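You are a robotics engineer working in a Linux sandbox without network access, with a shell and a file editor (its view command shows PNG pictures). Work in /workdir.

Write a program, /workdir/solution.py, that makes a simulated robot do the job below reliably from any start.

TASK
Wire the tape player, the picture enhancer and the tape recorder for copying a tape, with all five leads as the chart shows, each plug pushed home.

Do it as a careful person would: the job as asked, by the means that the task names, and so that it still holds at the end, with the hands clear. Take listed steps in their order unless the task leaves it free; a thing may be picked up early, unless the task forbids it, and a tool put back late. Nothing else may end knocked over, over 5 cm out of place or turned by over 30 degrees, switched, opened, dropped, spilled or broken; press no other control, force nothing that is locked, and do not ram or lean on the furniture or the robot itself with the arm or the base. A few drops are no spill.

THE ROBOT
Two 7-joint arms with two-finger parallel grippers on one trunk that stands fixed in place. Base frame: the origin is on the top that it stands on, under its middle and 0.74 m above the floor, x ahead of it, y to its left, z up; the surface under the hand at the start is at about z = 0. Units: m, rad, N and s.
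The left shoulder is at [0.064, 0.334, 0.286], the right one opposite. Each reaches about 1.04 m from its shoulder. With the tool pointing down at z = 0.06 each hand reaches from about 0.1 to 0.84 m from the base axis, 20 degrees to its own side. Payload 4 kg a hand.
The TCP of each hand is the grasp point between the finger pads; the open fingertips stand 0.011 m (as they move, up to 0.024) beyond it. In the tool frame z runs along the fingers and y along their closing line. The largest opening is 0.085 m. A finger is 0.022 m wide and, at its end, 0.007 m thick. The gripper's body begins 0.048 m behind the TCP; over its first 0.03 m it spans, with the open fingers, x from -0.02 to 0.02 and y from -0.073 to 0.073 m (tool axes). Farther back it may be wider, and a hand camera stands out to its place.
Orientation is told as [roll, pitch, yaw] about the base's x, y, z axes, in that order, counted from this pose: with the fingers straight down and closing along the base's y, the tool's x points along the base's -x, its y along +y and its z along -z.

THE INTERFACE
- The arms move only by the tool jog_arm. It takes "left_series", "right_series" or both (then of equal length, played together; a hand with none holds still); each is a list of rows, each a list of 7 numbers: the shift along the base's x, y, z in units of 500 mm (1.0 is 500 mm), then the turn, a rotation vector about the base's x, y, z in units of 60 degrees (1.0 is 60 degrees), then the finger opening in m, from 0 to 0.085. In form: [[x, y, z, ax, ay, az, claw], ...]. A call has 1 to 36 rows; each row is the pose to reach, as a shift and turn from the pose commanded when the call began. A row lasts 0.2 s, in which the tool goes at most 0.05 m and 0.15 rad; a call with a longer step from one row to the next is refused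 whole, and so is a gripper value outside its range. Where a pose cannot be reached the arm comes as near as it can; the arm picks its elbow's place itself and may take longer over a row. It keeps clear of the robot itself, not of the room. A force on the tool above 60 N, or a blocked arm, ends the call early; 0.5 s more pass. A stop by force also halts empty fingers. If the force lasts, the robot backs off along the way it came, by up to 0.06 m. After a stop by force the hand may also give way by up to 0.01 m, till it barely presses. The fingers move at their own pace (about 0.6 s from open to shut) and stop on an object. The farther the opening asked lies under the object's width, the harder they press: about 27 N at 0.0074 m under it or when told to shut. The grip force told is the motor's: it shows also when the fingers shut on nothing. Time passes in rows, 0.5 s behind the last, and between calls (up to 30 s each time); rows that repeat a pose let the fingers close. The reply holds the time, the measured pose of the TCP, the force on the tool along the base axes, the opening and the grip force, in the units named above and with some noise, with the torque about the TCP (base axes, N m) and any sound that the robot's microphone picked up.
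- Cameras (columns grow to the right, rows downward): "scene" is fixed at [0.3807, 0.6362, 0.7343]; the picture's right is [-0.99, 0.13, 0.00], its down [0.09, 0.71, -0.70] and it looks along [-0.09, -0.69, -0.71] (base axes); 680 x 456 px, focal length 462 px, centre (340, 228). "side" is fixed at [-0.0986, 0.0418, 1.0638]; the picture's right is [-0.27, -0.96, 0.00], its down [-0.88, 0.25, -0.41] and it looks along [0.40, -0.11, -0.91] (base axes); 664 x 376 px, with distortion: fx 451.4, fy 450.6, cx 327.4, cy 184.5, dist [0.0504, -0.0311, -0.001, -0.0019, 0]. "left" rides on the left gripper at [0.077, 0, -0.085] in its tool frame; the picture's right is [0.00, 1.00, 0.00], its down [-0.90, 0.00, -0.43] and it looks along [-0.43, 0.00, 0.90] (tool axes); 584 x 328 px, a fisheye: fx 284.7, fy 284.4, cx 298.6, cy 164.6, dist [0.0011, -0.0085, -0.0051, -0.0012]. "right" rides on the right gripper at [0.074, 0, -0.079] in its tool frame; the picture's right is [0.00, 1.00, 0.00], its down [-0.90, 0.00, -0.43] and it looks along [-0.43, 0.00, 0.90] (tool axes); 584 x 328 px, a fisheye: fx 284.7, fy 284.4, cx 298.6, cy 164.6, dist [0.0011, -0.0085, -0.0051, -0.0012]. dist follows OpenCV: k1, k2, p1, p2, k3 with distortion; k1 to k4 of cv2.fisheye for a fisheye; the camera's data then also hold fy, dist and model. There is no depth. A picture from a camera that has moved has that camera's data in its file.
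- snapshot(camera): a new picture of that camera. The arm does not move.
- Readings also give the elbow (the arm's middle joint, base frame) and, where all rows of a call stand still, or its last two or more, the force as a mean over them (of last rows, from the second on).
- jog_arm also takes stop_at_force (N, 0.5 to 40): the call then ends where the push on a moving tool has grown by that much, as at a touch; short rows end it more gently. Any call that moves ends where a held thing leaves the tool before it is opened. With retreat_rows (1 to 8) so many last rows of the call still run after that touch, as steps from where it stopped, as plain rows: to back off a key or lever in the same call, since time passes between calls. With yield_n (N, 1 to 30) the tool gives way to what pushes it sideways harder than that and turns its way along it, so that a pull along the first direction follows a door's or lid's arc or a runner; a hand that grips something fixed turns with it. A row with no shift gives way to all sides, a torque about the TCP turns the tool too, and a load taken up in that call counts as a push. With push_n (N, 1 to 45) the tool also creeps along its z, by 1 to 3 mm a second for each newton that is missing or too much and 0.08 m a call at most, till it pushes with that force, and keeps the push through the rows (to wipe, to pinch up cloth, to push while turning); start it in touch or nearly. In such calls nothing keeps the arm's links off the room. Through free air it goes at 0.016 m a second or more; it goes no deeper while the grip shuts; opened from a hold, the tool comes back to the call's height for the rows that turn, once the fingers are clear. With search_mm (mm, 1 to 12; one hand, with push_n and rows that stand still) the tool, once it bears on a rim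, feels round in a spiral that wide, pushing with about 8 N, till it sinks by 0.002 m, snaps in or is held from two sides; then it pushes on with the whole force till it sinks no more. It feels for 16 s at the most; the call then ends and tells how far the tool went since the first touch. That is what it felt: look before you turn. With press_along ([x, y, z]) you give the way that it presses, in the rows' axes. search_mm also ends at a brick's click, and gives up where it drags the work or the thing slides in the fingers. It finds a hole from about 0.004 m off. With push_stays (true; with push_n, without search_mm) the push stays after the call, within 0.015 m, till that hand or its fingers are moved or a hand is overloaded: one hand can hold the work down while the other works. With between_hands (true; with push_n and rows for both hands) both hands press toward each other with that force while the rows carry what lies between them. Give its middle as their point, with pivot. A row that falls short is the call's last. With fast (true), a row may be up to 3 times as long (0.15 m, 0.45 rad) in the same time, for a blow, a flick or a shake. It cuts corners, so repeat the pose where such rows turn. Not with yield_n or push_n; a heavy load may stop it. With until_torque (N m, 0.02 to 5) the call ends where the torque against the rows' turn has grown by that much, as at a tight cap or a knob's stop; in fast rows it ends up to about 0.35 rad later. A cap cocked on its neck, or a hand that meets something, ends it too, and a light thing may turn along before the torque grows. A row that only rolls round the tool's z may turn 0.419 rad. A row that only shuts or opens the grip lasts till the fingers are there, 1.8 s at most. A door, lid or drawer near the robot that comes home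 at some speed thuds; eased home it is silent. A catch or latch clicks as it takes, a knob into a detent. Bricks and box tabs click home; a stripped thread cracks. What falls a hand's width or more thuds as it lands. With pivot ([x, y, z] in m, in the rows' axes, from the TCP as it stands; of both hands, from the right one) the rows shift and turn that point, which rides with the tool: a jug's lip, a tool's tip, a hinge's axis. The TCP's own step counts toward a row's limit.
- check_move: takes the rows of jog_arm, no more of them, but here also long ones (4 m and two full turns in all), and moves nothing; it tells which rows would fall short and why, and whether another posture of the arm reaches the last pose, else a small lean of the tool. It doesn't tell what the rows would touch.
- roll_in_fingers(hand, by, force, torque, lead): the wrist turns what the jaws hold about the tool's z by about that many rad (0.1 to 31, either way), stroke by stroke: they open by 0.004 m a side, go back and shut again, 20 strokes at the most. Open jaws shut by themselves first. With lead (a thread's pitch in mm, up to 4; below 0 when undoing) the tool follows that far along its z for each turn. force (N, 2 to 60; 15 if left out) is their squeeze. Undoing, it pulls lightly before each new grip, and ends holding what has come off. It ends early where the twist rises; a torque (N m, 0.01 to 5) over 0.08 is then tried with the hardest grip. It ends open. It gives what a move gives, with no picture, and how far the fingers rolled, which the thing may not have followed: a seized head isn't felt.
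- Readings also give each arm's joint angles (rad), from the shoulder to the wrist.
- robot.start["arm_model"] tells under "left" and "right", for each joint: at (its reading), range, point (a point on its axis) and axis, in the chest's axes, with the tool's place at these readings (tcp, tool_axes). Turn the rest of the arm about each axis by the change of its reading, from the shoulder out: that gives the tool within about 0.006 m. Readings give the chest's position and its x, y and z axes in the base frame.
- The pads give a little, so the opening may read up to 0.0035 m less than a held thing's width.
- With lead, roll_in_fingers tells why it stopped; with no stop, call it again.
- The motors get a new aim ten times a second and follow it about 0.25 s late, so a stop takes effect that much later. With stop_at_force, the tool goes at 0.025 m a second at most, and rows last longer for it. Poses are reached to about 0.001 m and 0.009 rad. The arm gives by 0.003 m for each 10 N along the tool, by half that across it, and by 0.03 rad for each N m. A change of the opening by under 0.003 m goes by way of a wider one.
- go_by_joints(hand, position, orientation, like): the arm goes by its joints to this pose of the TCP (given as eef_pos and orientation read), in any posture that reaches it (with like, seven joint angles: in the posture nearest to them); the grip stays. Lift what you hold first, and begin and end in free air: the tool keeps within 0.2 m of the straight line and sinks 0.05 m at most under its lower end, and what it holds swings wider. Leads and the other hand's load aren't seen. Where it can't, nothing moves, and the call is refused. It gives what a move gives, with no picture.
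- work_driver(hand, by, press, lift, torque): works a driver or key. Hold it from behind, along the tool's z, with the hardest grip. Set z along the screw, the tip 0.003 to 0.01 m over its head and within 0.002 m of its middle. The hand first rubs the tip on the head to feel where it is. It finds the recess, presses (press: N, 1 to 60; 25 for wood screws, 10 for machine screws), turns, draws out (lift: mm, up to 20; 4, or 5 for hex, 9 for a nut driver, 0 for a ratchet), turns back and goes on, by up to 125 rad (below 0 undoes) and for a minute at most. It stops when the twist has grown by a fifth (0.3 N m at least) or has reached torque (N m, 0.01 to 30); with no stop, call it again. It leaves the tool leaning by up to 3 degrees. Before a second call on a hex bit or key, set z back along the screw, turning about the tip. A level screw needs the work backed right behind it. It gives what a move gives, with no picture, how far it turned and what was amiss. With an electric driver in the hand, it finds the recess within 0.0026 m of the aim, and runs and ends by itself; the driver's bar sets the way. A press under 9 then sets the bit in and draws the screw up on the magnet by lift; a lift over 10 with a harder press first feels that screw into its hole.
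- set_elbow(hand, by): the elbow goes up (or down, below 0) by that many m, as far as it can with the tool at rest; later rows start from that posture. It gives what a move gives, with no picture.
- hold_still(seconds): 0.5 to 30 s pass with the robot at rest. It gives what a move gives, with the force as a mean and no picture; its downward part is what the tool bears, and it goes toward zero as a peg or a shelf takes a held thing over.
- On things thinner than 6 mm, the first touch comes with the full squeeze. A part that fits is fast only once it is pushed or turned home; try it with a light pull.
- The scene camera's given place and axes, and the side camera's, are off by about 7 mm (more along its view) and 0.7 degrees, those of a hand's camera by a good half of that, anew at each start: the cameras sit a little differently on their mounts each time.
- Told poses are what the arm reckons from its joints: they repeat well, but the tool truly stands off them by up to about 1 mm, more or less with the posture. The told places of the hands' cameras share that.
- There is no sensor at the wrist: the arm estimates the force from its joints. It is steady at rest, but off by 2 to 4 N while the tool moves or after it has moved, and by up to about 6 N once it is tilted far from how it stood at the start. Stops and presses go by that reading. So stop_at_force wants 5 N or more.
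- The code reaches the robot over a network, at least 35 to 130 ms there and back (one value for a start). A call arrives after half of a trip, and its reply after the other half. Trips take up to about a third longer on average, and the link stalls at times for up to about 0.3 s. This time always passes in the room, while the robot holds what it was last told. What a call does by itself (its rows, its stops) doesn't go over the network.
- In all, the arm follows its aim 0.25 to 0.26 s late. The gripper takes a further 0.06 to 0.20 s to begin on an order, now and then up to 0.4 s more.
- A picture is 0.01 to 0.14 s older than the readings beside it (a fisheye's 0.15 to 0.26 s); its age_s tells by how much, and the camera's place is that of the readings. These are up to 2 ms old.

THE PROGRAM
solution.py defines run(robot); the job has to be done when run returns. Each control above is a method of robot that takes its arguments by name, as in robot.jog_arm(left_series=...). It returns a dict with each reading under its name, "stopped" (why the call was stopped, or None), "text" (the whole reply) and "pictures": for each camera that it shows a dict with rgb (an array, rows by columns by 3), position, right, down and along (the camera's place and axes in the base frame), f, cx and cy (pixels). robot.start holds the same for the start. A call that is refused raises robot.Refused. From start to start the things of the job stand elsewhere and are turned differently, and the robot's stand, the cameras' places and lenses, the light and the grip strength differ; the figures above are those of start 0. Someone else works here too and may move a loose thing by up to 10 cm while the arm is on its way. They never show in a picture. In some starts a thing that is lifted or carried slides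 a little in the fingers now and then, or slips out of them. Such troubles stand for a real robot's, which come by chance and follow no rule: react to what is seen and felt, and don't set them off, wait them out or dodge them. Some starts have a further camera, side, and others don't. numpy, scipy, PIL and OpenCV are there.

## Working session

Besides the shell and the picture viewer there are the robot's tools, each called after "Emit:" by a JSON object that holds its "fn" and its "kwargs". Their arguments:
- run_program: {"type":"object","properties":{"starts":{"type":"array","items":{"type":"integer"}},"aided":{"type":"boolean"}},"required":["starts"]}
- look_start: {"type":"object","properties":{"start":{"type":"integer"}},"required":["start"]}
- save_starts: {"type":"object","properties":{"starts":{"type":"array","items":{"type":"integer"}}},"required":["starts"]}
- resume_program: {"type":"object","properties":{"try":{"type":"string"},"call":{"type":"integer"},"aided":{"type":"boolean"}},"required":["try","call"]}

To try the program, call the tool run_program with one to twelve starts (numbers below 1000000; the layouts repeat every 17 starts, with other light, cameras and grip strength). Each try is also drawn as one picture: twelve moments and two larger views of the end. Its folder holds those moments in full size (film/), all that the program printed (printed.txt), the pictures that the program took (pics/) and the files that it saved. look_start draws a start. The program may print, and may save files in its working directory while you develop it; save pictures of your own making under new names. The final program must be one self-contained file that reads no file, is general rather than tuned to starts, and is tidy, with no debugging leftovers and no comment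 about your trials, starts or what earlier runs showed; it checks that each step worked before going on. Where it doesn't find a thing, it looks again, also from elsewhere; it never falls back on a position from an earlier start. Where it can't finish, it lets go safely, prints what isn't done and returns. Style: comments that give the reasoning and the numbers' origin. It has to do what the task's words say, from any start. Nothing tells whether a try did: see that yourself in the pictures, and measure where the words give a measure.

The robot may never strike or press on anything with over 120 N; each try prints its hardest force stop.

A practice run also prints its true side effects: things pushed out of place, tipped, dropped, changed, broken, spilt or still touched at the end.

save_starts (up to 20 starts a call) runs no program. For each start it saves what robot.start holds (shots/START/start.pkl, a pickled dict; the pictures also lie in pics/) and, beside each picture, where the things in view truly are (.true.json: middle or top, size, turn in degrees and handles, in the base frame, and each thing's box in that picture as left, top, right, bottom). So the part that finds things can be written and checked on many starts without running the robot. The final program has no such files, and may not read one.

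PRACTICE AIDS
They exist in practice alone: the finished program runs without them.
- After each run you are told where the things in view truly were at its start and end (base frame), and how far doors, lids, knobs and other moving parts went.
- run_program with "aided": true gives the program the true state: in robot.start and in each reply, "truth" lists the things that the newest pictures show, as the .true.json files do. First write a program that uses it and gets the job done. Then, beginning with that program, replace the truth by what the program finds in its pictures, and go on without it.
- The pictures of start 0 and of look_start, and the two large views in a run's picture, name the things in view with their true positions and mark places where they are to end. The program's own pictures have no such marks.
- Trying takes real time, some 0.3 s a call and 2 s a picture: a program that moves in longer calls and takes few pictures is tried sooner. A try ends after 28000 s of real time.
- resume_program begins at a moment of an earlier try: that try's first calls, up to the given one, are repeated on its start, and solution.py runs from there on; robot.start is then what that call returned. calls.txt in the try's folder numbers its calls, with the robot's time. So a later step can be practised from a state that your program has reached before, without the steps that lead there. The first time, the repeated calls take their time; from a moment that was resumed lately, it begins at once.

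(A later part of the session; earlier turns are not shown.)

View /workdir/tmp/a.png

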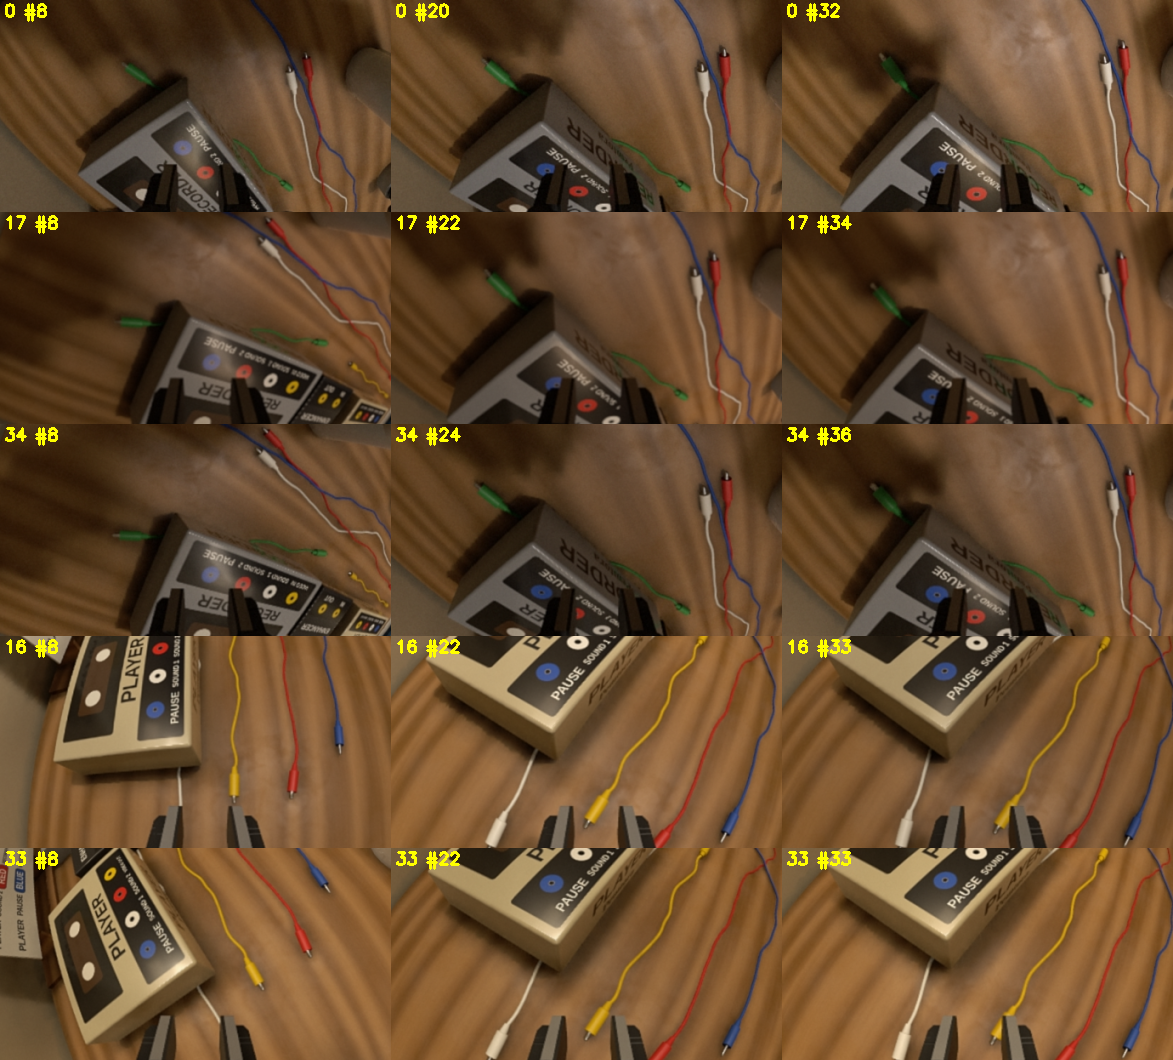

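```bash
cd /workdir && ls && wc -l src/*.py exp/*.py && cat mk.sh && cat src/00_head.py src/10_geom.py src/20_arm.py
```

```text
__pycache__
c1.py
c2.py
c3.py
c4.py
ed.py
exp
h1.py
k0.py
k1.py
k2.py
k3.py
k4.py
lg.sh
lib.py
mk.sh
mock.py
mont.py
p1.py
p2.py
pics
runs
shots
show.py
solution.py
src
start0
t1.py
t2.py
tmp
vis.py
    48 src/00_head.py
    95 src/10_geom.py
   125 src/20_arm.py
    86 src/30_view.py
   193 src/40_sockets.py
   221 src/50_leads.py
   374 src/60_body.py
   274 src/70_plan.py
   289 src/80_job.py
    43 exp/base.py
    57 exp/dev.py
    24 exp/e1.py
    49 exp/e2.py
    30 exp/e3.py
    28 exp/e4.py
    23 exp/e5.py
    37 exp/e6.py
    29 exp/e7.py
     1 exp/lim.py
  2026 total
#!/bin/bash
# mk.sh [exp files]: concatenates the sources (and development extras) into solution.py
cd /workdir; cat src/*.py "$@" > solution.py; python3 -m py_compile solution.py; date
"""Wires the tape player, the picture enhancer and the tape recorder as the chart shows."""
import functools
import itertools
import re
from dataclasses import dataclass, replace

import cv2
import numpy as np
from scipy import ndimage
from scipy.spatial import cKDTree
from scipy.spatial.transform import Rotation

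HANDS = ("left", "right")
OTHER = {"left": "right", "right": "left"}
EX, EY, EZ = np.eye(3)
FINGERS_DOWN = np.diag([-1.0, 1.0, -1.0])  # the tool's axes at orientation [0, 0, 0]

# The chart, line by line: the lead's colour and the two sockets that it joins.
CHART = {
    "yellow": (("player", "VIDEO OUT"), ("enhancer", "IN")),
    "green": (("enhancer", "OUT"), ("recorder", "VIDEO IN")),
    "white": (("player", "SOUND 1"), ("recorder", "SOUND 1")),
    "red": (("player", "SOUND 2"), ("recorder", "SOUND 2")),
    "blue": (("player", "PAUSE"), ("recorder", "PAUSE")),
}
LEAD_OF = {socket: colour for colour, pair in CHART.items() for socket in pair}
PARTNER = {a: b for pair in CHART.values() for a, b in (pair, pair[::-1])}

# The devices as measured (m): depth, width and height; and for each labelled socket the colour
# of its ring and how far it lies to the left of the middle. All sockets are holes in the top.
DEVICES = {
    "player": ((0.19, 0.25, 0.075), {"PAUSE": ("blue", 0.075), "SOUND 1": ("white", 0.025),
                                     "SOUND 2": ("red", -0.025), "VIDEO OUT": ("yellow", -0.075)}),
    "recorder": ((0.19, 0.25, 0.075), {"VIDEO IN": ("yellow", 0.075), "SOUND 1": ("white", 0.025),
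                                       "SOUND 2": ("red", -0.025), "PAUSE": ("blue", -0.075)}),
    "enhancer": ((0.12, 0.14, 0.060), {"IN": ("yellow", 0.03), "OUT": ("yellow", -0.03)}),
}
SOCKET_INSET = 0.040   # from a device's front to its row of sockets
RING_RADIUS = 0.011

# The leads as measured (m). A plug is a pin, a barrel, whose face comes to sit on the device,
# and a tapering sleeve from which the cable leaves.
CABLE_LENGTH = {"yellow": 0.30, "green": 0.30, "white": 0.62, "red": 0.62, "blue": 0.76}
PIN_LENGTH = {"yellow": 0.010, "green": 0.010, "white": 0.010, "red": 0.010, "blue": 0.014}
CABLE_RADIUS = 0.002
BARREL_RADIUS = 0.0065
BARREL_LENGTH = 0.026
PLUG_LENGTH = 0.038    # barrel and sleeve


# ---------------------------------------------------------------------------------------------
# Geometry
# ---------------------------------------------------------------------------------------------

def norm(v):
    return np.linalg.norm(v, axis=-1)


def unit(v):
    v = np.asarray(v, float)
    return v / np.maximum(norm(v), 1e-12)[..., None]


def turn(rotvec):
    return Rotation.from_rotvec(rotvec).as_matrix()


def rotvec(matrix):
    return Rotation.from_matrix(matrix).as_rotvec()


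def level(angle):
    """The level direction at this angle from the base's x."""
    return np.stack([np.cos(angle), np.sin(angle), np.zeros_like(angle)], -1)


def heading(v):
    return np.arctan2(v[1], v[0])


def wrap(angle):
    return (angle + np.pi) % (2 * np.pi) - np.pi


def ramp(value, zero, one):
    """0 at `zero`, 1 at `one`, linear in between and flat outside."""
    return np.clip((value - zero) / (one - zero), 0, 1)


def pose(position, axes):
    result = np.eye(4)
    result[:3, :3], result[:3, 3] = axes, position
    return result


def aligned(position, along, up):
    """The pose with its x along one direction and its z as near as can be to the other."""
    across = unit(np.cross(up, along))
    return pose(position, np.c_[along, across, np.cross(along, across)])


def shifted(frame, shift):
    return pose(frame[:3, 3] + shift, frame[:3, :3])


def outward(frame, points):
    """Points given in a frame, in the frame's parent."""
    return np.asarray(points) @ frame[:3, :3].T + frame[:3, 3]


def carried(frames, points):
    """The same for many frames at once."""
    frames = np.asarray(frames)
    return frames[..., None, :3, 3] + points @ np.swapaxes(frames[..., :3, :3], -1, -2)


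def inward(frame, points):
    """Points given in a frame's parent, in the frame."""
    return (np.asarray(points) - frame[:3, 3]) @ frame[:3, :3]


def steps_through(poses, step=0.048, angle=0.14):
    """Poses from the first (left out) through all others, in steps that a row allows."""
    result = []
    for a, b in zip(poses, poses[1:]):
        shift, swing = b[:3, 3] - a[:3, 3], rotvec(b[:3, :3] @ a[:3, :3].T)
        count = int(max(1, np.ceil(norm(shift) / step), np.ceil(norm(swing) / angle)))
        shares = np.arange(1, count + 1)[:, None] / count
        result += map(pose, a[:3, 3] + shares * shift, turn(shares * swing) @ a[:3, :3])
    return result


def box_distance(points, half):
    """Signed distance from a box that is centred on the origin."""
    x, y, z = (np.abs(points[..., i]) - half[i] for i in range(3))
    outside = np.sqrt(np.maximum(x, 0) ** 2 + np.maximum(y, 0) ** 2 + np.maximum(z, 0) ** 2)
    return outside + np.minimum(np.maximum(np.maximum(x, y), z), 0)


def segment_distance(points, a, b):
    a, b = np.asarray(a, float), np.asarray(b, float)
    share = np.clip((points - a) @ (b - a) / max((b - a) @ (b - a), 1e-12), 0, 1)
    return norm(points - a - share[..., None] * (b - a))


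# ---------------------------------------------------------------------------------------------
# The robot's shape and kinematics
# ---------------------------------------------------------------------------------------------

PAD_END = 0.0238       # how far the nearly shut fingertips stand beyond the TCP
PAD_HALF = 0.011       # half a finger's width


@functools.cache
def hand_balls(gap):
    """The nearly shut hand as balls (x, y, z, radius) in tool axes, after its outline."""
    balls = []
    for sx, sy in itertools.product((-1, 1), (-1, 1)):
        balls += [(sx * x, sy * y, z, r) for x, y, z, r in (
            (0.0080, gap / 2 + 0.0035, 0.0205, 0.0037),        # fingertip
            (0.0060, gap / 2 + 0.0060, 0.0110, 0.0065),        # finger
            (0.0060, gap / 2 + 0.0060, -0.0020, 0.0068),
            (0.0080, gap / 2 + 0.0080, -0.0200, 0.0100),       # its two hinges
            (0.0050, gap / 2 + 0.0230, -0.0250, 0.0100),
            (0.0080, gap / 2 + 0.0060, -0.0400, 0.0120),       # inner link
            (0.0030, gap / 4 + 0.0350, -0.0470, 0.0130),       # outer link
            (0.0030, gap / 6 + 0.0490, -0.0680, 0.0140))]      # knuckle
    for sy in (-1, 1):
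        balls += [(0.0, sy * (gap / 2 + 0.0035), 0.0203, 0.0037),   # middle of the fingertip
                  (0.0, sy * 0.022, -0.072, 0.024),            # palm
                  (-0.042, sy * 0.010, -0.094, 0.016),         # box on the back of the hand
                  (-0.042, sy * 0.010, -0.110, 0.016),
                  (0.063, sy * 0.030, -0.153, 0.022)]          # housing on the wrist
    balls += [(0.063, 0.0, -0.153, 0.022), (0.080, 0.0, -0.097, 0.026)]   # ... and the camera
    balls += [(0.0, 0.0, z, 0.041) for z in (-0.115, -0.15, -0.185, -0.22)]
    return np.array(balls)


# The same, coarsely, for keeping well away from things.
HAND_HULL = np.array([(0, 0, -0.21, 0.043), (0, 0, -0.16, 0.043), (-0.008, 0, -0.11, 0.05),
                      (0.058, 0.022, -0.153, 0.03), (0.058, -0.022, -0.153, 0.03),
                      (0.08, 0, -0.097, 0.027), (0, 0.04, -0.06, 0.035), (0, -0.04, -0.06, 0.035),
                      (0, 0, -0.005, 0.03)])


class Arm:
    """One arm's kinematics, for many postures at a time."""

    # The links as balls: (joints before it, between which joints, share of the way, radius).
    LINKS = ([(1, 0, 1, s, 0.052) for s in (-0.9, -0.45, 0.0, 0.45)] + [(1, 0, 1, 1.0, 0.072)]
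             + [(2, 1, 3, s, 0.058) for s in (0.2, 0.35, 0.5, 0.65, 0.8)] + [(3, 1, 3, 1.0, 0.072)]
             + [(4, 3, 5, s, 0.052) for s in (0.25, 0.45, 0.65, 0.82)] + [(5, 3, 5, 1.0, 0.058)]
             + [(6, 5, 6, 0.3, 0.045)])
    COLUMN = 5   # so many of these balls make up the column that carries the shoulder

    def __init__(self, model, chest):
        self.at = np.array(model["at"])
        self.low, self.high = np.array(model["range"]).T
        self.points = outward(chest, model["point"])
        self.axes = unit(np.array(model["axis"]) @ chest[:3, :3].T)
        self.tool = chest @ pose(model["tcp"], turn(rotvec(np.array(model["tool_axes"]).T)))
        self.skew = np.array([np.cross(np.eye(3), a) for a in self.axes])
        self.radii = np.array([link[4] for link in self.LINKS])

    def forward(self, q):
        """For postures q (n x 7): a point on each joint's axis, the axes and the tool's pose."""
        n = len(q)
        axes, origin = np.tile(np.eye(3), (n, 1, 1)), np.zeros((n, 3))
        points, directions = np.empty((n, 7, 3)), np.empty((n, 7, 3))
        for i in range(7):
            points[:, i], directions[:, i] = axes @ self.points[i] + origin, axes @ self.axes[i]
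            angle, k = (q[:, i] - self.at[i])[:, None, None], self.skew[i]
            axes = axes @ (np.eye(3) + np.sin(angle) * k + (1 - np.cos(angle)) * (k @ k))
            origin = points[:, i] - axes @ self.points[i]
        tool = np.tile(np.eye(4), (n, 1, 1))
        tool[:, :3, :3], tool[:, :3, 3] = axes @ self.tool[:3, :3], axes @ self.tool[:3, 3] + origin
        return points, directions, tool

    def follow(self, q, goal, rounds):
        """Goes toward the goal poses with the least joint motion, as the real arm does.
        Gives the postures and what is left to go."""
        goal = np.broadcast_to(goal, (len(q), 4, 4))
        for done in range(rounds + 1):
            points, directions, tool = self.forward(q)
            swing = 0.5 * np.cross(tool[:, :3, :3], goal[:, :3, :3], axis=1).sum(2)
            error = np.concatenate([goal[:, :3, 3] - tool[:, :3, 3], 0.3 * swing], 1)
            if done == rounds:
                return q, np.abs(tool - goal).max((1, 2))
            jac = np.concatenate([np.cross(directions, tool[:, None, :3, 3] - points),
                                  0.3 * directions], 2)
            gram = jac.transpose(0, 2, 1) @ jac + 1e-5 * np.eye(6)
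            step = (jac @ np.linalg.solve(gram, error[..., None]))[..., 0]
            q = q + step / np.maximum(1, np.abs(step).max(1, keepdims=True) / 0.5)

    def slack(self, q):
        """How far the joint that is nearest to its end is from it."""
        return np.minimum(q - self.low, self.high - q).min(-1)

    def wrist(self, tools):
        return tools[..., :3, 3] - tools[..., :3, 2] * norm(self.tool[:3, 3] - self.points[5])

    def span(self, tools):
        """From the shoulder to the wrist; the elbow's range allows 0.28 to 0.73 m."""
        return norm(self.wrist(np.asarray(tools)) - self.points[1])

    def postures(self, goals):
        """Postures with the elbow up that reach the goals: (index of the goal, posture)."""
        seeds = []
        for goal in goals:
            facing = heading(self.wrist(goal) - self.points[0]) * np.sign(self.axes[0][2])
            seeds += [(facing + swivel, 0.5 + 0.2 * abs(swivel), 1.3 * swivel, 1.7, roll, bend, 0)
                      for swivel in (-1.3, -0.8, -0.4, 0, 0.4, 0.8, 1.3)
                      for roll, bend in ((0, 1.0), (0, -0.8), (1.5, 1.0), (-1.5, 1.0))]
        index = np.repeat(np.arange(len(goals)), len(seeds) // len(goals))
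        q, goals = np.array(seeds), np.array(goals)[index]
        _, directions, tool = self.forward(q)
        q[:, 6] = np.arctan2((np.cross(tool[:, :3, 1], goals[:, :3, 1]) * directions[:, 6]).sum(1),
                             (tool[:, :3, 1] * goals[:, :3, 1]).sum(1))
        q, left = self.follow(q, goals, 14)
        q = wrap(q)
        good = (left < 1e-3) & (self.slack(q) > 0)
        index, q = index[good], q[good]
        _, distinct = np.unique(np.c_[index, np.round(q / 0.5)], axis=0, return_index=True)
        return index[distinct], q[distinct]

    def link_centres(self, points):
        return np.stack([points[:, a] + s * (points[:, b] - points[:, a])
                         for _, a, b, s, _ in self.LINKS], 1)
```

```bash
cd /workdir && cat src/30_view.py src/40_sockets.py
```

```text
# ---------------------------------------------------------------------------------------------
# Pictures
# ---------------------------------------------------------------------------------------------

def sample(image, pixels):
    """The image's values at these (column, row) places, interpolated; 0 outside."""
    flat = np.asarray(pixels, np.float32).reshape(-1, 2)
    width = 1024   # cv2.remap takes no long lists, so they are folded
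    grid = np.zeros((len(flat) // width + 1, width, 2), np.float32)
    grid.reshape(-1, 2)[:len(flat)] = flat
    values = cv2.remap(image, grid, None, cv2.INTER_LINEAR).reshape(-1, *image.shape[2:])
    return values[:len(flat)].reshape(np.shape(pixels)[:-1] + image.shape[2:])


def likeness(rgb):
    """How much balanced colours look like each lead: about 1 on it, about 0 on the brown table,
    whose red exceeds its green by as much as its green exceeds its blue."""
    r, g, b = np.moveaxis(rgb, -1, 0)
    most, least = np.maximum(np.maximum(r, g), b), np.minimum(np.minimum(r, g), b)
    full = 0.55 * (most + 25)   # the 25 keeps the grain of dark parts from counting as colour
    maps = {"yellow": (g - b - np.maximum(0.5 * (r - g), 2 * (g - r))) / full - 0.2,
            "red": (r - g - np.abs(g - b)) / full,
            "green": (g - r - 2 * np.maximum(b - g, 0)) / full + 0.1,
            "blue": (b - np.maximum(r, g)) / full + 0.1,
            "white": np.sqrt(np.maximum(2 * least - most + 25, 0) / 130) - 0.4}
    return {colour: np.maximum(value, 0) for colour, value in maps.items()}


class Camera:
    """What is learnt about a hand's camera: how it really sits on its mount, and what white
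    looks like in it (the room's light is warm)."""

    def __init__(self, name):
        self.name = name
        self.correction = np.eye(4)
        self.whites = [np.array([1.06, 1.0, 0.88])]


class View:
    """A picture from a hand's fisheye, with what of the robot (balls) stands in its way."""

    def __init__(self, picture, camera, balls):
        self.camera = camera
        self.white = np.median(camera.whites, 0)
        self.rgb = (picture["rgb"] / self.white).astype(np.float32)
        self.maps = likeness(cv2.GaussianBlur(self.rgb, (0, 0), 0.6))
        axes = np.c_[picture["right"], picture["down"], picture["along"]]
        self.told = pose(picture["position"], turn(rotvec(axes)))
        self.focal = np.array([picture["f"], picture["fy"]])
        self.centre = np.array([picture["cx"], picture["cy"]])
        self.dist = picture["dist"]
        # Beyond about 1 rad from its axis the lens shows black.
        self.free = np.zeros(self.rgb.shape[:2], np.float32)
        cv2.circle(self.free, self.centre.astype(int).tolist(), int(self.focal[0]), 1, -1)
        self.free[:3] = self.free[-3:] = 0
        for ball in balls:
            offset = inward(self.frame, ball[:3])
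            if norm(offset) > 1.2 * ball[3] and offset[2] > 0.25 * norm(offset):
                size = 1.1 * self.focal[0] * np.arcsin(ball[3] / norm(offset))
                cv2.circle(self.free, self.project(ball[:3]).astype(int).tolist(), int(size), 0, -1)

    @property
    def frame(self):
        return self.told @ self.camera.correction

    @property
    def eye(self):
        return self.frame[:3, 3]

    def project(self, points):
        x, y, z = np.moveaxis(inward(self.frame, points), -1, 0)
        radius = np.sqrt(x * x + y * y) + 1e-12
        angle = np.minimum(np.arctan2(radius, z), 1.4)
        scale = angle * np.polyval([*self.dist[::-1], 1], angle ** 2) / radius
        return np.stack([x * scale, y * scale], -1) * self.focal + self.centre

    def colour_at(self, points):
        return sample(self.rgb, self.project(points))

    def like(self, colour, points):
        return sample(self.maps[colour], self.project(points))

    def shows(self, points):
        return sample(self.free, self.project(points)) > 0.5


# ---------------------------------------------------------------------------------------------
# Sockets and devices
# ---------------------------------------------------------------------------------------------

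class Device:
    def __init__(self, name, x, y, yaw):
        self.name = name
        self.size, self.sockets = np.array(DEVICES[name][0]), DEVICES[name][1]
        self.place = np.array([x, y, yaw])
        self.frame = pose([x, y, 0], turn(EZ * yaw))

    def socket(self, label):
        return outward(self.frame, [SOCKET_INSET - self.size[0] / 2, self.sockets[label][1],
                                    self.size[2]])

    def covers(self, points):
        local = np.abs(inward(self.frame, points))
        return (local[..., 0] < self.size[0] / 2) & (local[..., 1] < self.size[1] / 2)

    def distance(self, points):
        return box_distance(inward(self.frame, points), self.size * [0.5, 0.5, 1])


def ring_colour(rgb):
    like = likeness(rgb)
    return max(("yellow", "red", "blue", "white"), key=lambda c: 0.25 if c == "white" else like[c])


def find_rings(view, height):
    """Bright rings of a socket's size on dark ground at this height: (place, colour)."""
    cell = 0.0015
    x, y = np.mgrid[0.15:0.72:cell, -0.7:0.7:cell]
    plane = np.stack([x, y, np.full_like(x, height)], -1)
    top = view.colour_at(plane)
    radius = np.hypot(*np.mgrid[-11:12, -11:12]) * cell
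    ring = ((radius > 0.004) & (radius < RING_RADIUS)).astype(np.float32)
    # Brightness shows the white ring; strength of colour shows the others even under glare.
    shown = 2 * top.max(2) - top.min(2)
    match = cv2.matchTemplate(shown, cv2.GaussianBlur(ring, (0, 0), 1.0), cv2.TM_CCOEFF_NORMED)
    middle = (radius > 0.0055) & (radius < RING_RADIUS - 0.002)
    peaks = np.argwhere((match > 0.72) & (match == ndimage.maximum_filter(match, 15)))
    colours = [top[i:i + 23, j:j + 23][middle].mean(0) for i, j in peaks]
    return [(plane[i + 11, j + 11], ring_colour(rgb))
            for (i, j), rgb in zip(peaks, colours) if rgb.max() > 35]


def fit_device(name, rings, near=None):
    """The device's place that most rings agree with; None if no two do.
    The order of the colours tells the player from the recorder."""
    model = Device(name, 0, 0, 0)
    sockets = [(model.socket(label), colour) for label, (colour, _) in model.sockets.items()]
    best, best_score = None, 0
    for (a, colour_a), (b, colour_b) in itertools.combinations(sockets, 2):
        for (p, colour_p), (q, colour_q) in itertools.permutations(rings, 2):
            if (colour_p, colour_q) != (colour_a, colour_b) or abs(norm(p - q) - norm(a - b)) > 0.005:
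                continue
            yaw = wrap(heading(p - q) - heading(a - b))
            if abs(yaw) > 0.8:   # the fronts face the robot
                continue
            device = Device(name, *((p + q) / 2 - turn(EZ * yaw) @ (a + b) / 2)[:2], yaw)
            score = sum(np.sqrt(sum(ramp(norm(outward(device.frame, s) - r), 0.016, 0)
                                    for r, seen in rings if seen == colour))
                        for s, colour in sockets)
            if score > best_score and (near is None or norm((device.place - near.place)[:2]) < 0.13):
                best, best_score = device, score
    return best


def ring_size(view, centres):
    """The smaller radius, in pixels, that rings at these places have in the picture."""
    sight = view.eye - centres
    return view.focal[0] * RING_RADIUS * sight[..., 2] / norm(sight) ** 2


def ring_centre(view, guess):
    """The middle of the ring near `guess`, from its outer edge; None if too little of that
    edge shows. A plug or a cable may cover the rest."""
    if ring_size(view, guess) < 3.5:
        return None
    spokes, least = level(np.linspace(0, 2 * np.pi, 64, endpoint=False)), 0.62
    centre = np.array(guess, float)
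    for reach in (0.007, 0.003, 0.002):
        radii = RING_RADIUS + np.arange(-reach, reach, 0.0002)
        rgb = view.colour_at(centre + spokes[:, None] * radii[:, None])
        fall = -ndimage.gaussian_filter1d(rgb.max(2), 2, axis=1, order=1, mode="nearest")
        weight = np.maximum(fall - 0.6 * fall.max(1, keepdims=True), 0) + 1e-9
        weight *= np.abs(np.arange(len(radii)) - fall.argmax(1)[:, None]) < 8
        edge = centre + spokes * (weight @ radii / weight.sum(1))[:, None]
        edge = edge[fall.max(1) > 1.0]
        if len(edge) < least * len(spokes):
            return None
        grid = np.linspace(-reach, reach, 21)
        tries = centre + np.stack(np.meshgrid(grid, grid, [0.0]), -1).reshape(-1, 3)
        votes = ramp(np.abs(norm(edge - tries[:, None]) - RING_RADIUS), 0.0012, 0).sum(1)
        centre, radius = tries[votes.argmax()], RING_RADIUS
        for tolerance in (0.001, 0.0006, 0.0005):
            near = edge[np.abs(norm(edge - centre) - radius) < tolerance]
            rows = np.r_[np.c_[unit(near - centre)[:, :2], np.ones(len(near))], [[0, 0, 2]]]
            step = np.linalg.lstsq(rows, np.r_[norm(near - centre) - RING_RADIUS, 0], rcond=None)[0]
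            centre, radius = centre + [*step[:2], 0], RING_RADIUS + step[2]
    return centre if len(near) >= least * len(spokes) else None


def sight_rings(view, device):
    """The device's rings that show in their own colour within 7 mm of where they should be:
    {label: pixel}. A white one also tells the camera's colour cast."""
    found = {}
    for label, (colour, _) in device.sockets.items():
        centre = ring_centre(view, device.socket(label))
        if centre is None:
            continue
        rgb = np.median(view.colour_at(centre + 0.0085 * level(np.arange(0, 2 * np.pi, 0.3))), 0)
        if ring_colour(rgb) == colour:
            found[label] = view.project(centre)
            if colour == "white" and 100 < rgb.max() < 225:
                view.camera.whites.append(rgb * view.white / rgb[1])
    return found


class Tracker:
    """Keeps the devices' places and the hand cameras' mounts up to date: a Kalman filter over
    the rings in every picture. As the hands turn, an error of a mount turns with them and an
    error of a place does not, which tells the two apart."""

    MOUNT_DOUBT = np.array([0.005] * 3 + [0.007] * 3)     # as the robot's description gives it
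    POSTURE_DOUBT = np.array([0.0005] * 3 + [0.002] * 3)  # likewise; anew in each picture
    PLACE_DOUBT = np.array([0.02, 0.02, 0.15])            # of a device that is newly found
    PIXEL_DOUBT = 0.4

    def __init__(self, cameras, devices):
        self.cameras, self.devices = cameras, devices
        names = [*cameras, *devices]
        sizes = [6] * len(cameras) + [3] * len(devices)
        self.slots = dict(zip(names, np.split(np.arange(sum(sizes)), np.cumsum(sizes))))
        self.state = np.concatenate([np.zeros(6 * len(cameras))] + [d.place for d in devices.values()])
        self.cov = np.diag(np.r_[np.tile(self.MOUNT_DOUBT, len(cameras)),
                                 np.tile(self.PLACE_DOUBT, len(devices))] ** 2)

    def adopt(self, state):
        for name, camera in self.cameras.items():
            error = state[self.slots[name]]
            camera.correction = pose(error[:3], turn(error[3:]))
        for name in self.devices:
            self.devices[name] = Device(name, *state[self.slots[name]])

    def learn(self, view):
        for name in self.devices:
            device = self.devices[name]
            sockets = np.array([device.socket(label) for label in device.sockets])
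            expected = (view.shows(sockets) & (ring_size(view, sockets) > 3.5)).sum()
            found = sight_rings(view, device)
            if expected >= 2 and len(found) <= expected / 2:
                # Someone may have moved it, by 0.1 m at the most.
                moved = fit_device(name, find_rings(view, device.size[2]), near=device)
                anew = sight_rings(view, moved) if moved else {}
                if len(anew) > max(1, len(found)):
                    device, found = moved, anew
            # One ring may be a mistake; two or more that agree on another place are not.
            groups = [list(group) for size in (len(found), len(found) - 1) if size >= min(2, len(found))
                      for group in itertools.combinations(found, size) if group]
            for place, group in itertools.product((None, device.place), groups):
                if (place is None or len(group) > 1) and self.update(view, name, group, found, place):
                    break

    def update(self, view, name, labels, pixels, new_place):
        """Takes the rings in, unless they miss by more than the doubts allow."""
        state, cov, own = self.state.copy(), self.cov.copy(), self.slots[name]
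        cov[own, own] += np.array([0.0001, 0.0001, 0.0007]) ** 2   # cables tug at the devices
        if new_place is not None:
            state[own], cov[own], cov[:, own] = new_place, 0, 0
            cov[own, own] = self.PLACE_DOUBT ** 2

        def foreseen(guess):
            self.adopt(guess)
            return view.project([self.devices[name].socket(label) for label in labels]).ravel()

        mount, base = self.slots[view.camera.name], foreseen(state)
        slope = np.zeros((len(base), len(state)))
        for i in (*mount, *own):
            slope[:, i] = (foreseen(state + 1e-5 * np.eye(len(state))[i]) - base) / 1e-5
        miss = np.concatenate([pixels[label] for label in labels]) - base
        posture = slope[:, mount] * self.POSTURE_DOUBT
        weight = np.linalg.inv(slope @ cov @ slope.T + posture @ posture.T
                               + self.PIXEL_DOUBT ** 2 * np.eye(len(miss)))
        fits = miss @ weight @ miss < 2 * len(miss) + 10
        if fits:
            gain = cov @ slope.T @ weight
            self.state, self.cov = state + gain @ miss, cov - gain @ slope @ cov
            self.cov = (self.cov + self.cov.T) / 2
        self.adopt(self.state)
        return fits
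```

```bash
cd /workdir && cat src/50_leads.py
```

```text
# ---------------------------------------------------------------------------------------------
# Plugs and cables
# ---------------------------------------------------------------------------------------------

LEAST_MATCH = 0.3      # a plug in plain view reaches 0.5 to 0.85, rings and print under 0.25


@dataclass
class Plug:
    colour: str
    centre: np.ndarray    # of the barrel
    axis: np.ndarray      # toward the pin
    match: float = 0.0

    def point(self, behind):
        """The point on the axis that lies so far behind the barrel's face."""
        return self.centre + np.multiply.outer(BARREL_LENGTH / 2 - np.asarray(behind), self.axis)


def plug_outline():
    """Points on a plug's outline: how far along the axis and across it each lies, how far a
    round end bulges there when seen head on, and the outward direction (along, across).
    With them, how each point counts toward one of the outline's five sides."""
    half, radius, points = BARREL_LENGTH / 2, BARREL_RADIUS, []
    for side, sign in enumerate((-1, 1)):
        points += [(a, sign * radius, 0, 0, sign, side) for a in np.linspace(-0.011, 0.011, 7)]
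        points += [(-half - a, sign * r, 0, 0, sign, 2 + side)
                   for a, r in ((0.004, 0.0042), (0.007, 0.0038), (0.010, 0.0034))]
        points += [(-half, sign * 0.0058, -0.003, -0.92, sign * 0.4, 2 + side)]
        points += [(half, sign * b, np.sqrt(radius ** 2 - b * b), 0.97, sign * 0.25, 4)
                   for b in (0.003, 0.0038, 0.0046)]
    *points, side = np.array(points).T
    shares = side[:, None] == np.arange(5)
    return points, shares / shares.sum(0)


OUTLINE, OUTLINE_SHARES = plug_outline()


def plug_match(views, colour, centres, axes, reach):
    """How well plugs at these places explain the pictures: the fall of the lead's colour from
    `reach` inside the outline to as far outside. The root makes every side count."""
    along, across, bulge, out_along, out_across = OUTLINE
    total = 0
    for view in views:
        sight = unit(centres - view.eye)
        side = unit(np.cross(axes, sight))
        ahead, head_on = np.cross(sight, side), np.abs((axes * sight).sum(1, keepdims=True))
        edge = (centres[:, None] + axes[:, None] * along[:, None] + side[:, None] * across[:, None]
                + (ahead * head_on)[:, None] * bulge[:, None])
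        out = reach * (ahead[:, None] * out_along[:, None] + side[:, None] * out_across[:, None])
        fall = view.like(colour, edge - out) - view.like(colour, edge + out)
        total = total + np.sqrt(np.maximum(np.minimum(fall, 0.9) @ OUTLINE_SHARES, 0)).mean(1)
    return (total / len(views)) ** 2


def refine_plug(views, plug, lying=False):
    """Fits a plug to the pictures by a narrowing random search; a lying one keeps its height."""
    random, centre, axis = np.random.default_rng(0), plug.centre, plug.axis
    free = np.array([1, 1, 0 if lying else 1])
    for spread in np.geomspace(1, 0.06, 12):
        centres = centre + 0.0025 * spread * random.normal(size=(120, 3)) * free
        axes = unit(axis + 0.18 * spread * random.normal(size=(120, 3)) * free)
        centres[0], axes[0] = centre, axis
        match = plug_match(views, plug.colour, centres, axes, 0.001 + 0.002 * spread)
        best = np.argsort(-match)[:6]
        centre, axis = centres[best].mean(0), unit(axes[best].mean(0))
    plug = Plug(plug.colour, centre, axis)
    # Rings and print can make up a part of the outline, but do not fill its whole length.
    filled = np.mean([np.percentile(view.like(plug.colour, plug.point(np.linspace(0.002, 0.042, 21))), 25)
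                      for view in views])
    plug.match = min(plug_match(views, plug.colour, centre[None], axis[None], 0.0028)[0], 1.2 * filled)
    return plug


def surface(room, low, high, cell, above):
    """A grid of points just above the table and the devices' tops."""
    x, y = np.mgrid[low[0]:high[0]:cell, low[1]:high[1]:cell]
    points = np.stack([x, y, np.zeros_like(x)], -1)
    points[..., 2] = room.support(points) + above
    return points


def thick_spots(view, colour, room, low, high, count):
    """Places where the lead's colour is thicker than a cable and thinner than a ring."""
    points = surface(room, low, high, 0.0015, BARREL_RADIUS)
    pixels = view.project(points)
    top = sample(view.maps[colour], pixels)
    thin, wide = (cv2.morphologyEx(top, cv2.MORPH_OPEN, cv2.getStructuringElement(cv2.MORPH_ELLIPSE, (n, n)))
                  for n in (5, 15))
    thick = cv2.GaussianBlur((thin - wide) * sample(view.free, pixels), (0, 0), 3.5)
    peaks = (thick > 0.06) & (thick == ndimage.maximum_filter(thick, 11))
    return points[peaks][np.argsort(-thick[peaks])[:count]]


def spot_plugs(view, colour, room):
    """What may be free plugs in one picture, taken to lie flat."""
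    axes = np.repeat(level(np.arange(0, 2 * np.pi, np.pi / 12)), 3, 0)
    slides = np.tile([-0.005, 0, 0.005], 24)[:, None] * axes
    plugs = []
    for spot in thick_spots(view, colour, room, *room.table, 40):
        match = plug_match([view], colour, spot + slides, axes, 0.003)
        plugs.append(Plug(colour, spot + slides[match.argmax()], axes[match.argmax()], match.max()))
    plugs = [refine_plug([view], plug, lying=True) for plug in sorted(plugs, key=lambda p: -p.match)[:8]]
    return [plug for plug in plugs if plug.match > 0.6 * LEAST_MATCH
            and not room.behind_seated_plug(view.eye, plug.centre, colour)]


def locate_plug(views, colour, near, room):
    """The best free plug near a place, in any attitude, from two or more pictures; or None.
    Each thick spot of a picture is followed up its ray to where the others show it too."""
    directions = unit(np.random.default_rng(0).normal(size=(300, 3)))
    blurred = [cv2.GaussianBlur(view.maps[colour], (0, 0), 5) for view in views]
    guesses = []
    for view in views:
        for spot in thick_spots(view, colour, room, near - 0.09, near + 0.09, 5):
            ray = spot + unit(view.eye - spot) * np.arange(-0.08, 0.13, 0.003)[:, None]
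            ray = ray[room.work(ray) > 0.003]
            if not len(ray):
                continue
            agreed = np.prod([sample(image, v.project(ray)) for image, v in zip(blurred, views)], 0)
            centres = ray[agreed.argmax()] + 0.001 * directions
            match = plug_match(views, colour, centres, directions, 0.003)
            best = directions[match.argmax()]
            # Which end is which shows only in a close fit.
            guesses += [Plug(colour, centres[match.argmax()], way * best, match.max()) for way in (1, -1)]
    plugs = [refine_plug(views, guess) for guess in sorted(guesses, key=lambda p: -p.match)[:8]]
    plugs = [plug for plug in plugs if plug.match > LEAST_MATCH and room.work(plug.centre) > 0.003]
    return max(plugs, key=lambda p: p.match - 2 * norm(p.centre - near), default=None)


def settled(plug, room):
    """The plug as lying flat, if it is within the fit's errors of that."""
    height = room.support(plug.centre) + BARREL_RADIUS
    if abs(plug.axis[2]) < 0.05 and plug.centre[2] < height + 0.0025:
        return Plug(plug.colour, np.r_[plug.centre[:2], height], unit(plug.axis * [1, 1, 0]), plug.match)
    # Tilted, it lies no lower than on an edge of its barrel.
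    height += BARREL_LENGTH / 2 * abs(plug.axis[2]) - BARREL_RADIUS * (1 - norm(plug.axis[:2]))
    return Plug(plug.colour, np.r_[plug.centre[:2], max(plug.centre[2], height)], plug.axis, plug.match)


CABLE_STEP = 0.006


def trace_cable(views, plug, room):
    """Points along the cable from the plug on, up to 0.2 m, as far as two pictures show it.
    Many ways are followed at once, so that one gets past a crossing."""
    random = np.random.default_rng(0)
    ways, merits = plug.point([PLUG_LENGTH - CABLE_STEP, PLUG_LENGTH])[None], np.zeros((1, 2))
    for _ in range(34):
        ways, merits = (np.repeat(a, 1500 // len(a), 0) for a in (ways, merits))
        before = unit(ways[:, -1] - ways[:, -2])
        points = ways[:, -1] + CABLE_STEP * unit(before + 0.25 * random.normal(size=before.shape))
        points[:, 2] = np.maximum(points[:, 2], room.support(points) + CABLE_RADIUS)
        shown = np.array([view.shows(points) & ~room.hides(view.eye, points) for view in views])
        like = np.where(shown, [view.like(plug.colour, points) for view in views], 1).min(0)
        bend = norm((points - ways[:, -1]) / CABLE_STEP - before)
        gain = like * (shown.sum(0) >= 2) - 0.4 - 0.8 * bend ** 2 - 0.5 * points[:, 2]
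        order = np.argsort(-(merits[:, -1] + gain))
        best = order[np.sort(np.unique(np.round(points[order] / 0.0015), axis=0, return_index=True)[1])[:50]]
        ways = np.concatenate([ways, points[:, None]], 1)[best]
        merits = np.c_[merits, merits[:, -1] + gain][best]
    return ways[0, 1:max(1, merits[0].argmax()) + 1]


class Ground:
    """What else lies on the table and on the devices round a plug."""

    CELL = 0.0015

    def __init__(self, views, plug, room):
        self.points = surface(room, plug.centre - 0.27, plug.centre + 0.27, self.CELL, CABLE_RADIUS)
        on_table = self.points[..., 2] < 0.01
        taken, known = np.ones_like(on_table), np.zeros_like(on_table)
        for view in views:
            pixels = view.project(self.points)
            shown = (sample(view.free, pixels) > 0.5) & ~room.hides(view.eye, self.points)
            # At a lead's edges its colour and the table's mix into those of other leads.
            apart = cv2.dilate(view.maps[plug.colour], np.ones((5, 5))) < 0.6
            tops = {colour: sample(like * (apart | (like > 0.7)), pixels) for colour, like in view.maps.items()}
            # Glare is white too, but wider than a plug; so is the print on the devices.
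            tops["white"] = on_table * cv2.morphologyEx(tops["white"], cv2.MORPH_TOPHAT, np.ones((13, 13)))
            del tops[plug.colour]
            taken &= (np.maximum.reduce(list(tops.values())) > 0.4) | ~shown
            known |= shown
        sockets = np.any([norm(self.points - room.socket(socket)) < RING_RADIUS + 0.002
                          for pair in CHART.values() for socket in pair], 0)
        rims = on_table != ndimage.minimum_filter(on_table, 3)
        self.free = ndimage.distance_transform_edt(~(taken | sockets | rims)) * self.CELL

        # The other leads as balls: what is wide is as high. One that lies across the plug
        # slopes down from its top.
        leads = taken & known & ~sockets
        radii = np.clip(ndimage.distance_transform_edt(leads)[leads] * self.CELL - 0.0005, 0.0015, BARREL_RADIUS)
        centres = self.points[leads] + np.outer(np.maximum(radii - CABLE_RADIUS, 0), EZ)
        across = centres[segment_distance(centres[:, :2], *plug.point([0.002, 0.03])[:, :2]) < 0.003]
        if len(across) > 2:
            centres[:, 2] += np.maximum(0.013 - 0.3 * cKDTree(across).query(centres)[0], 0)
        self.leads = np.r_[np.c_[centres, radii], [[0, 0, -1, 0]]]
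        self.tree = cKDTree(self.leads[:, :3])

    def distance(self, points):
        """Distance from the other leads."""
        distance, index = self.tree.query(points)
        return distance - self.leads[index, 3]

    def freedom(self, points):
        """How far round each point the surface is flat, empty and seen to be so."""
        cells = (points[..., :2] - self.points[0, 0, :2]) / self.CELL
        return sample(self.free.astype(np.float32), cells[..., ::-1])


def height_in_socket(view, colour, foot):
    """How far above its seat a plug stands in a socket; None if none shows there."""
    heights = np.arange(-0.003, 0.012, 0.0005)
    centres, axes = foot + np.outer(heights + BARREL_LENGTH / 2, EZ), np.tile(-EZ, (len(heights), 1))
    if np.median(view.like(colour, foot + np.outer(np.linspace(0.015, 0.04, 9), EZ))) < 0.35:
        return None
    return heights[plug_match([view], colour, centres, axes, 0.0012).argmax()]
```

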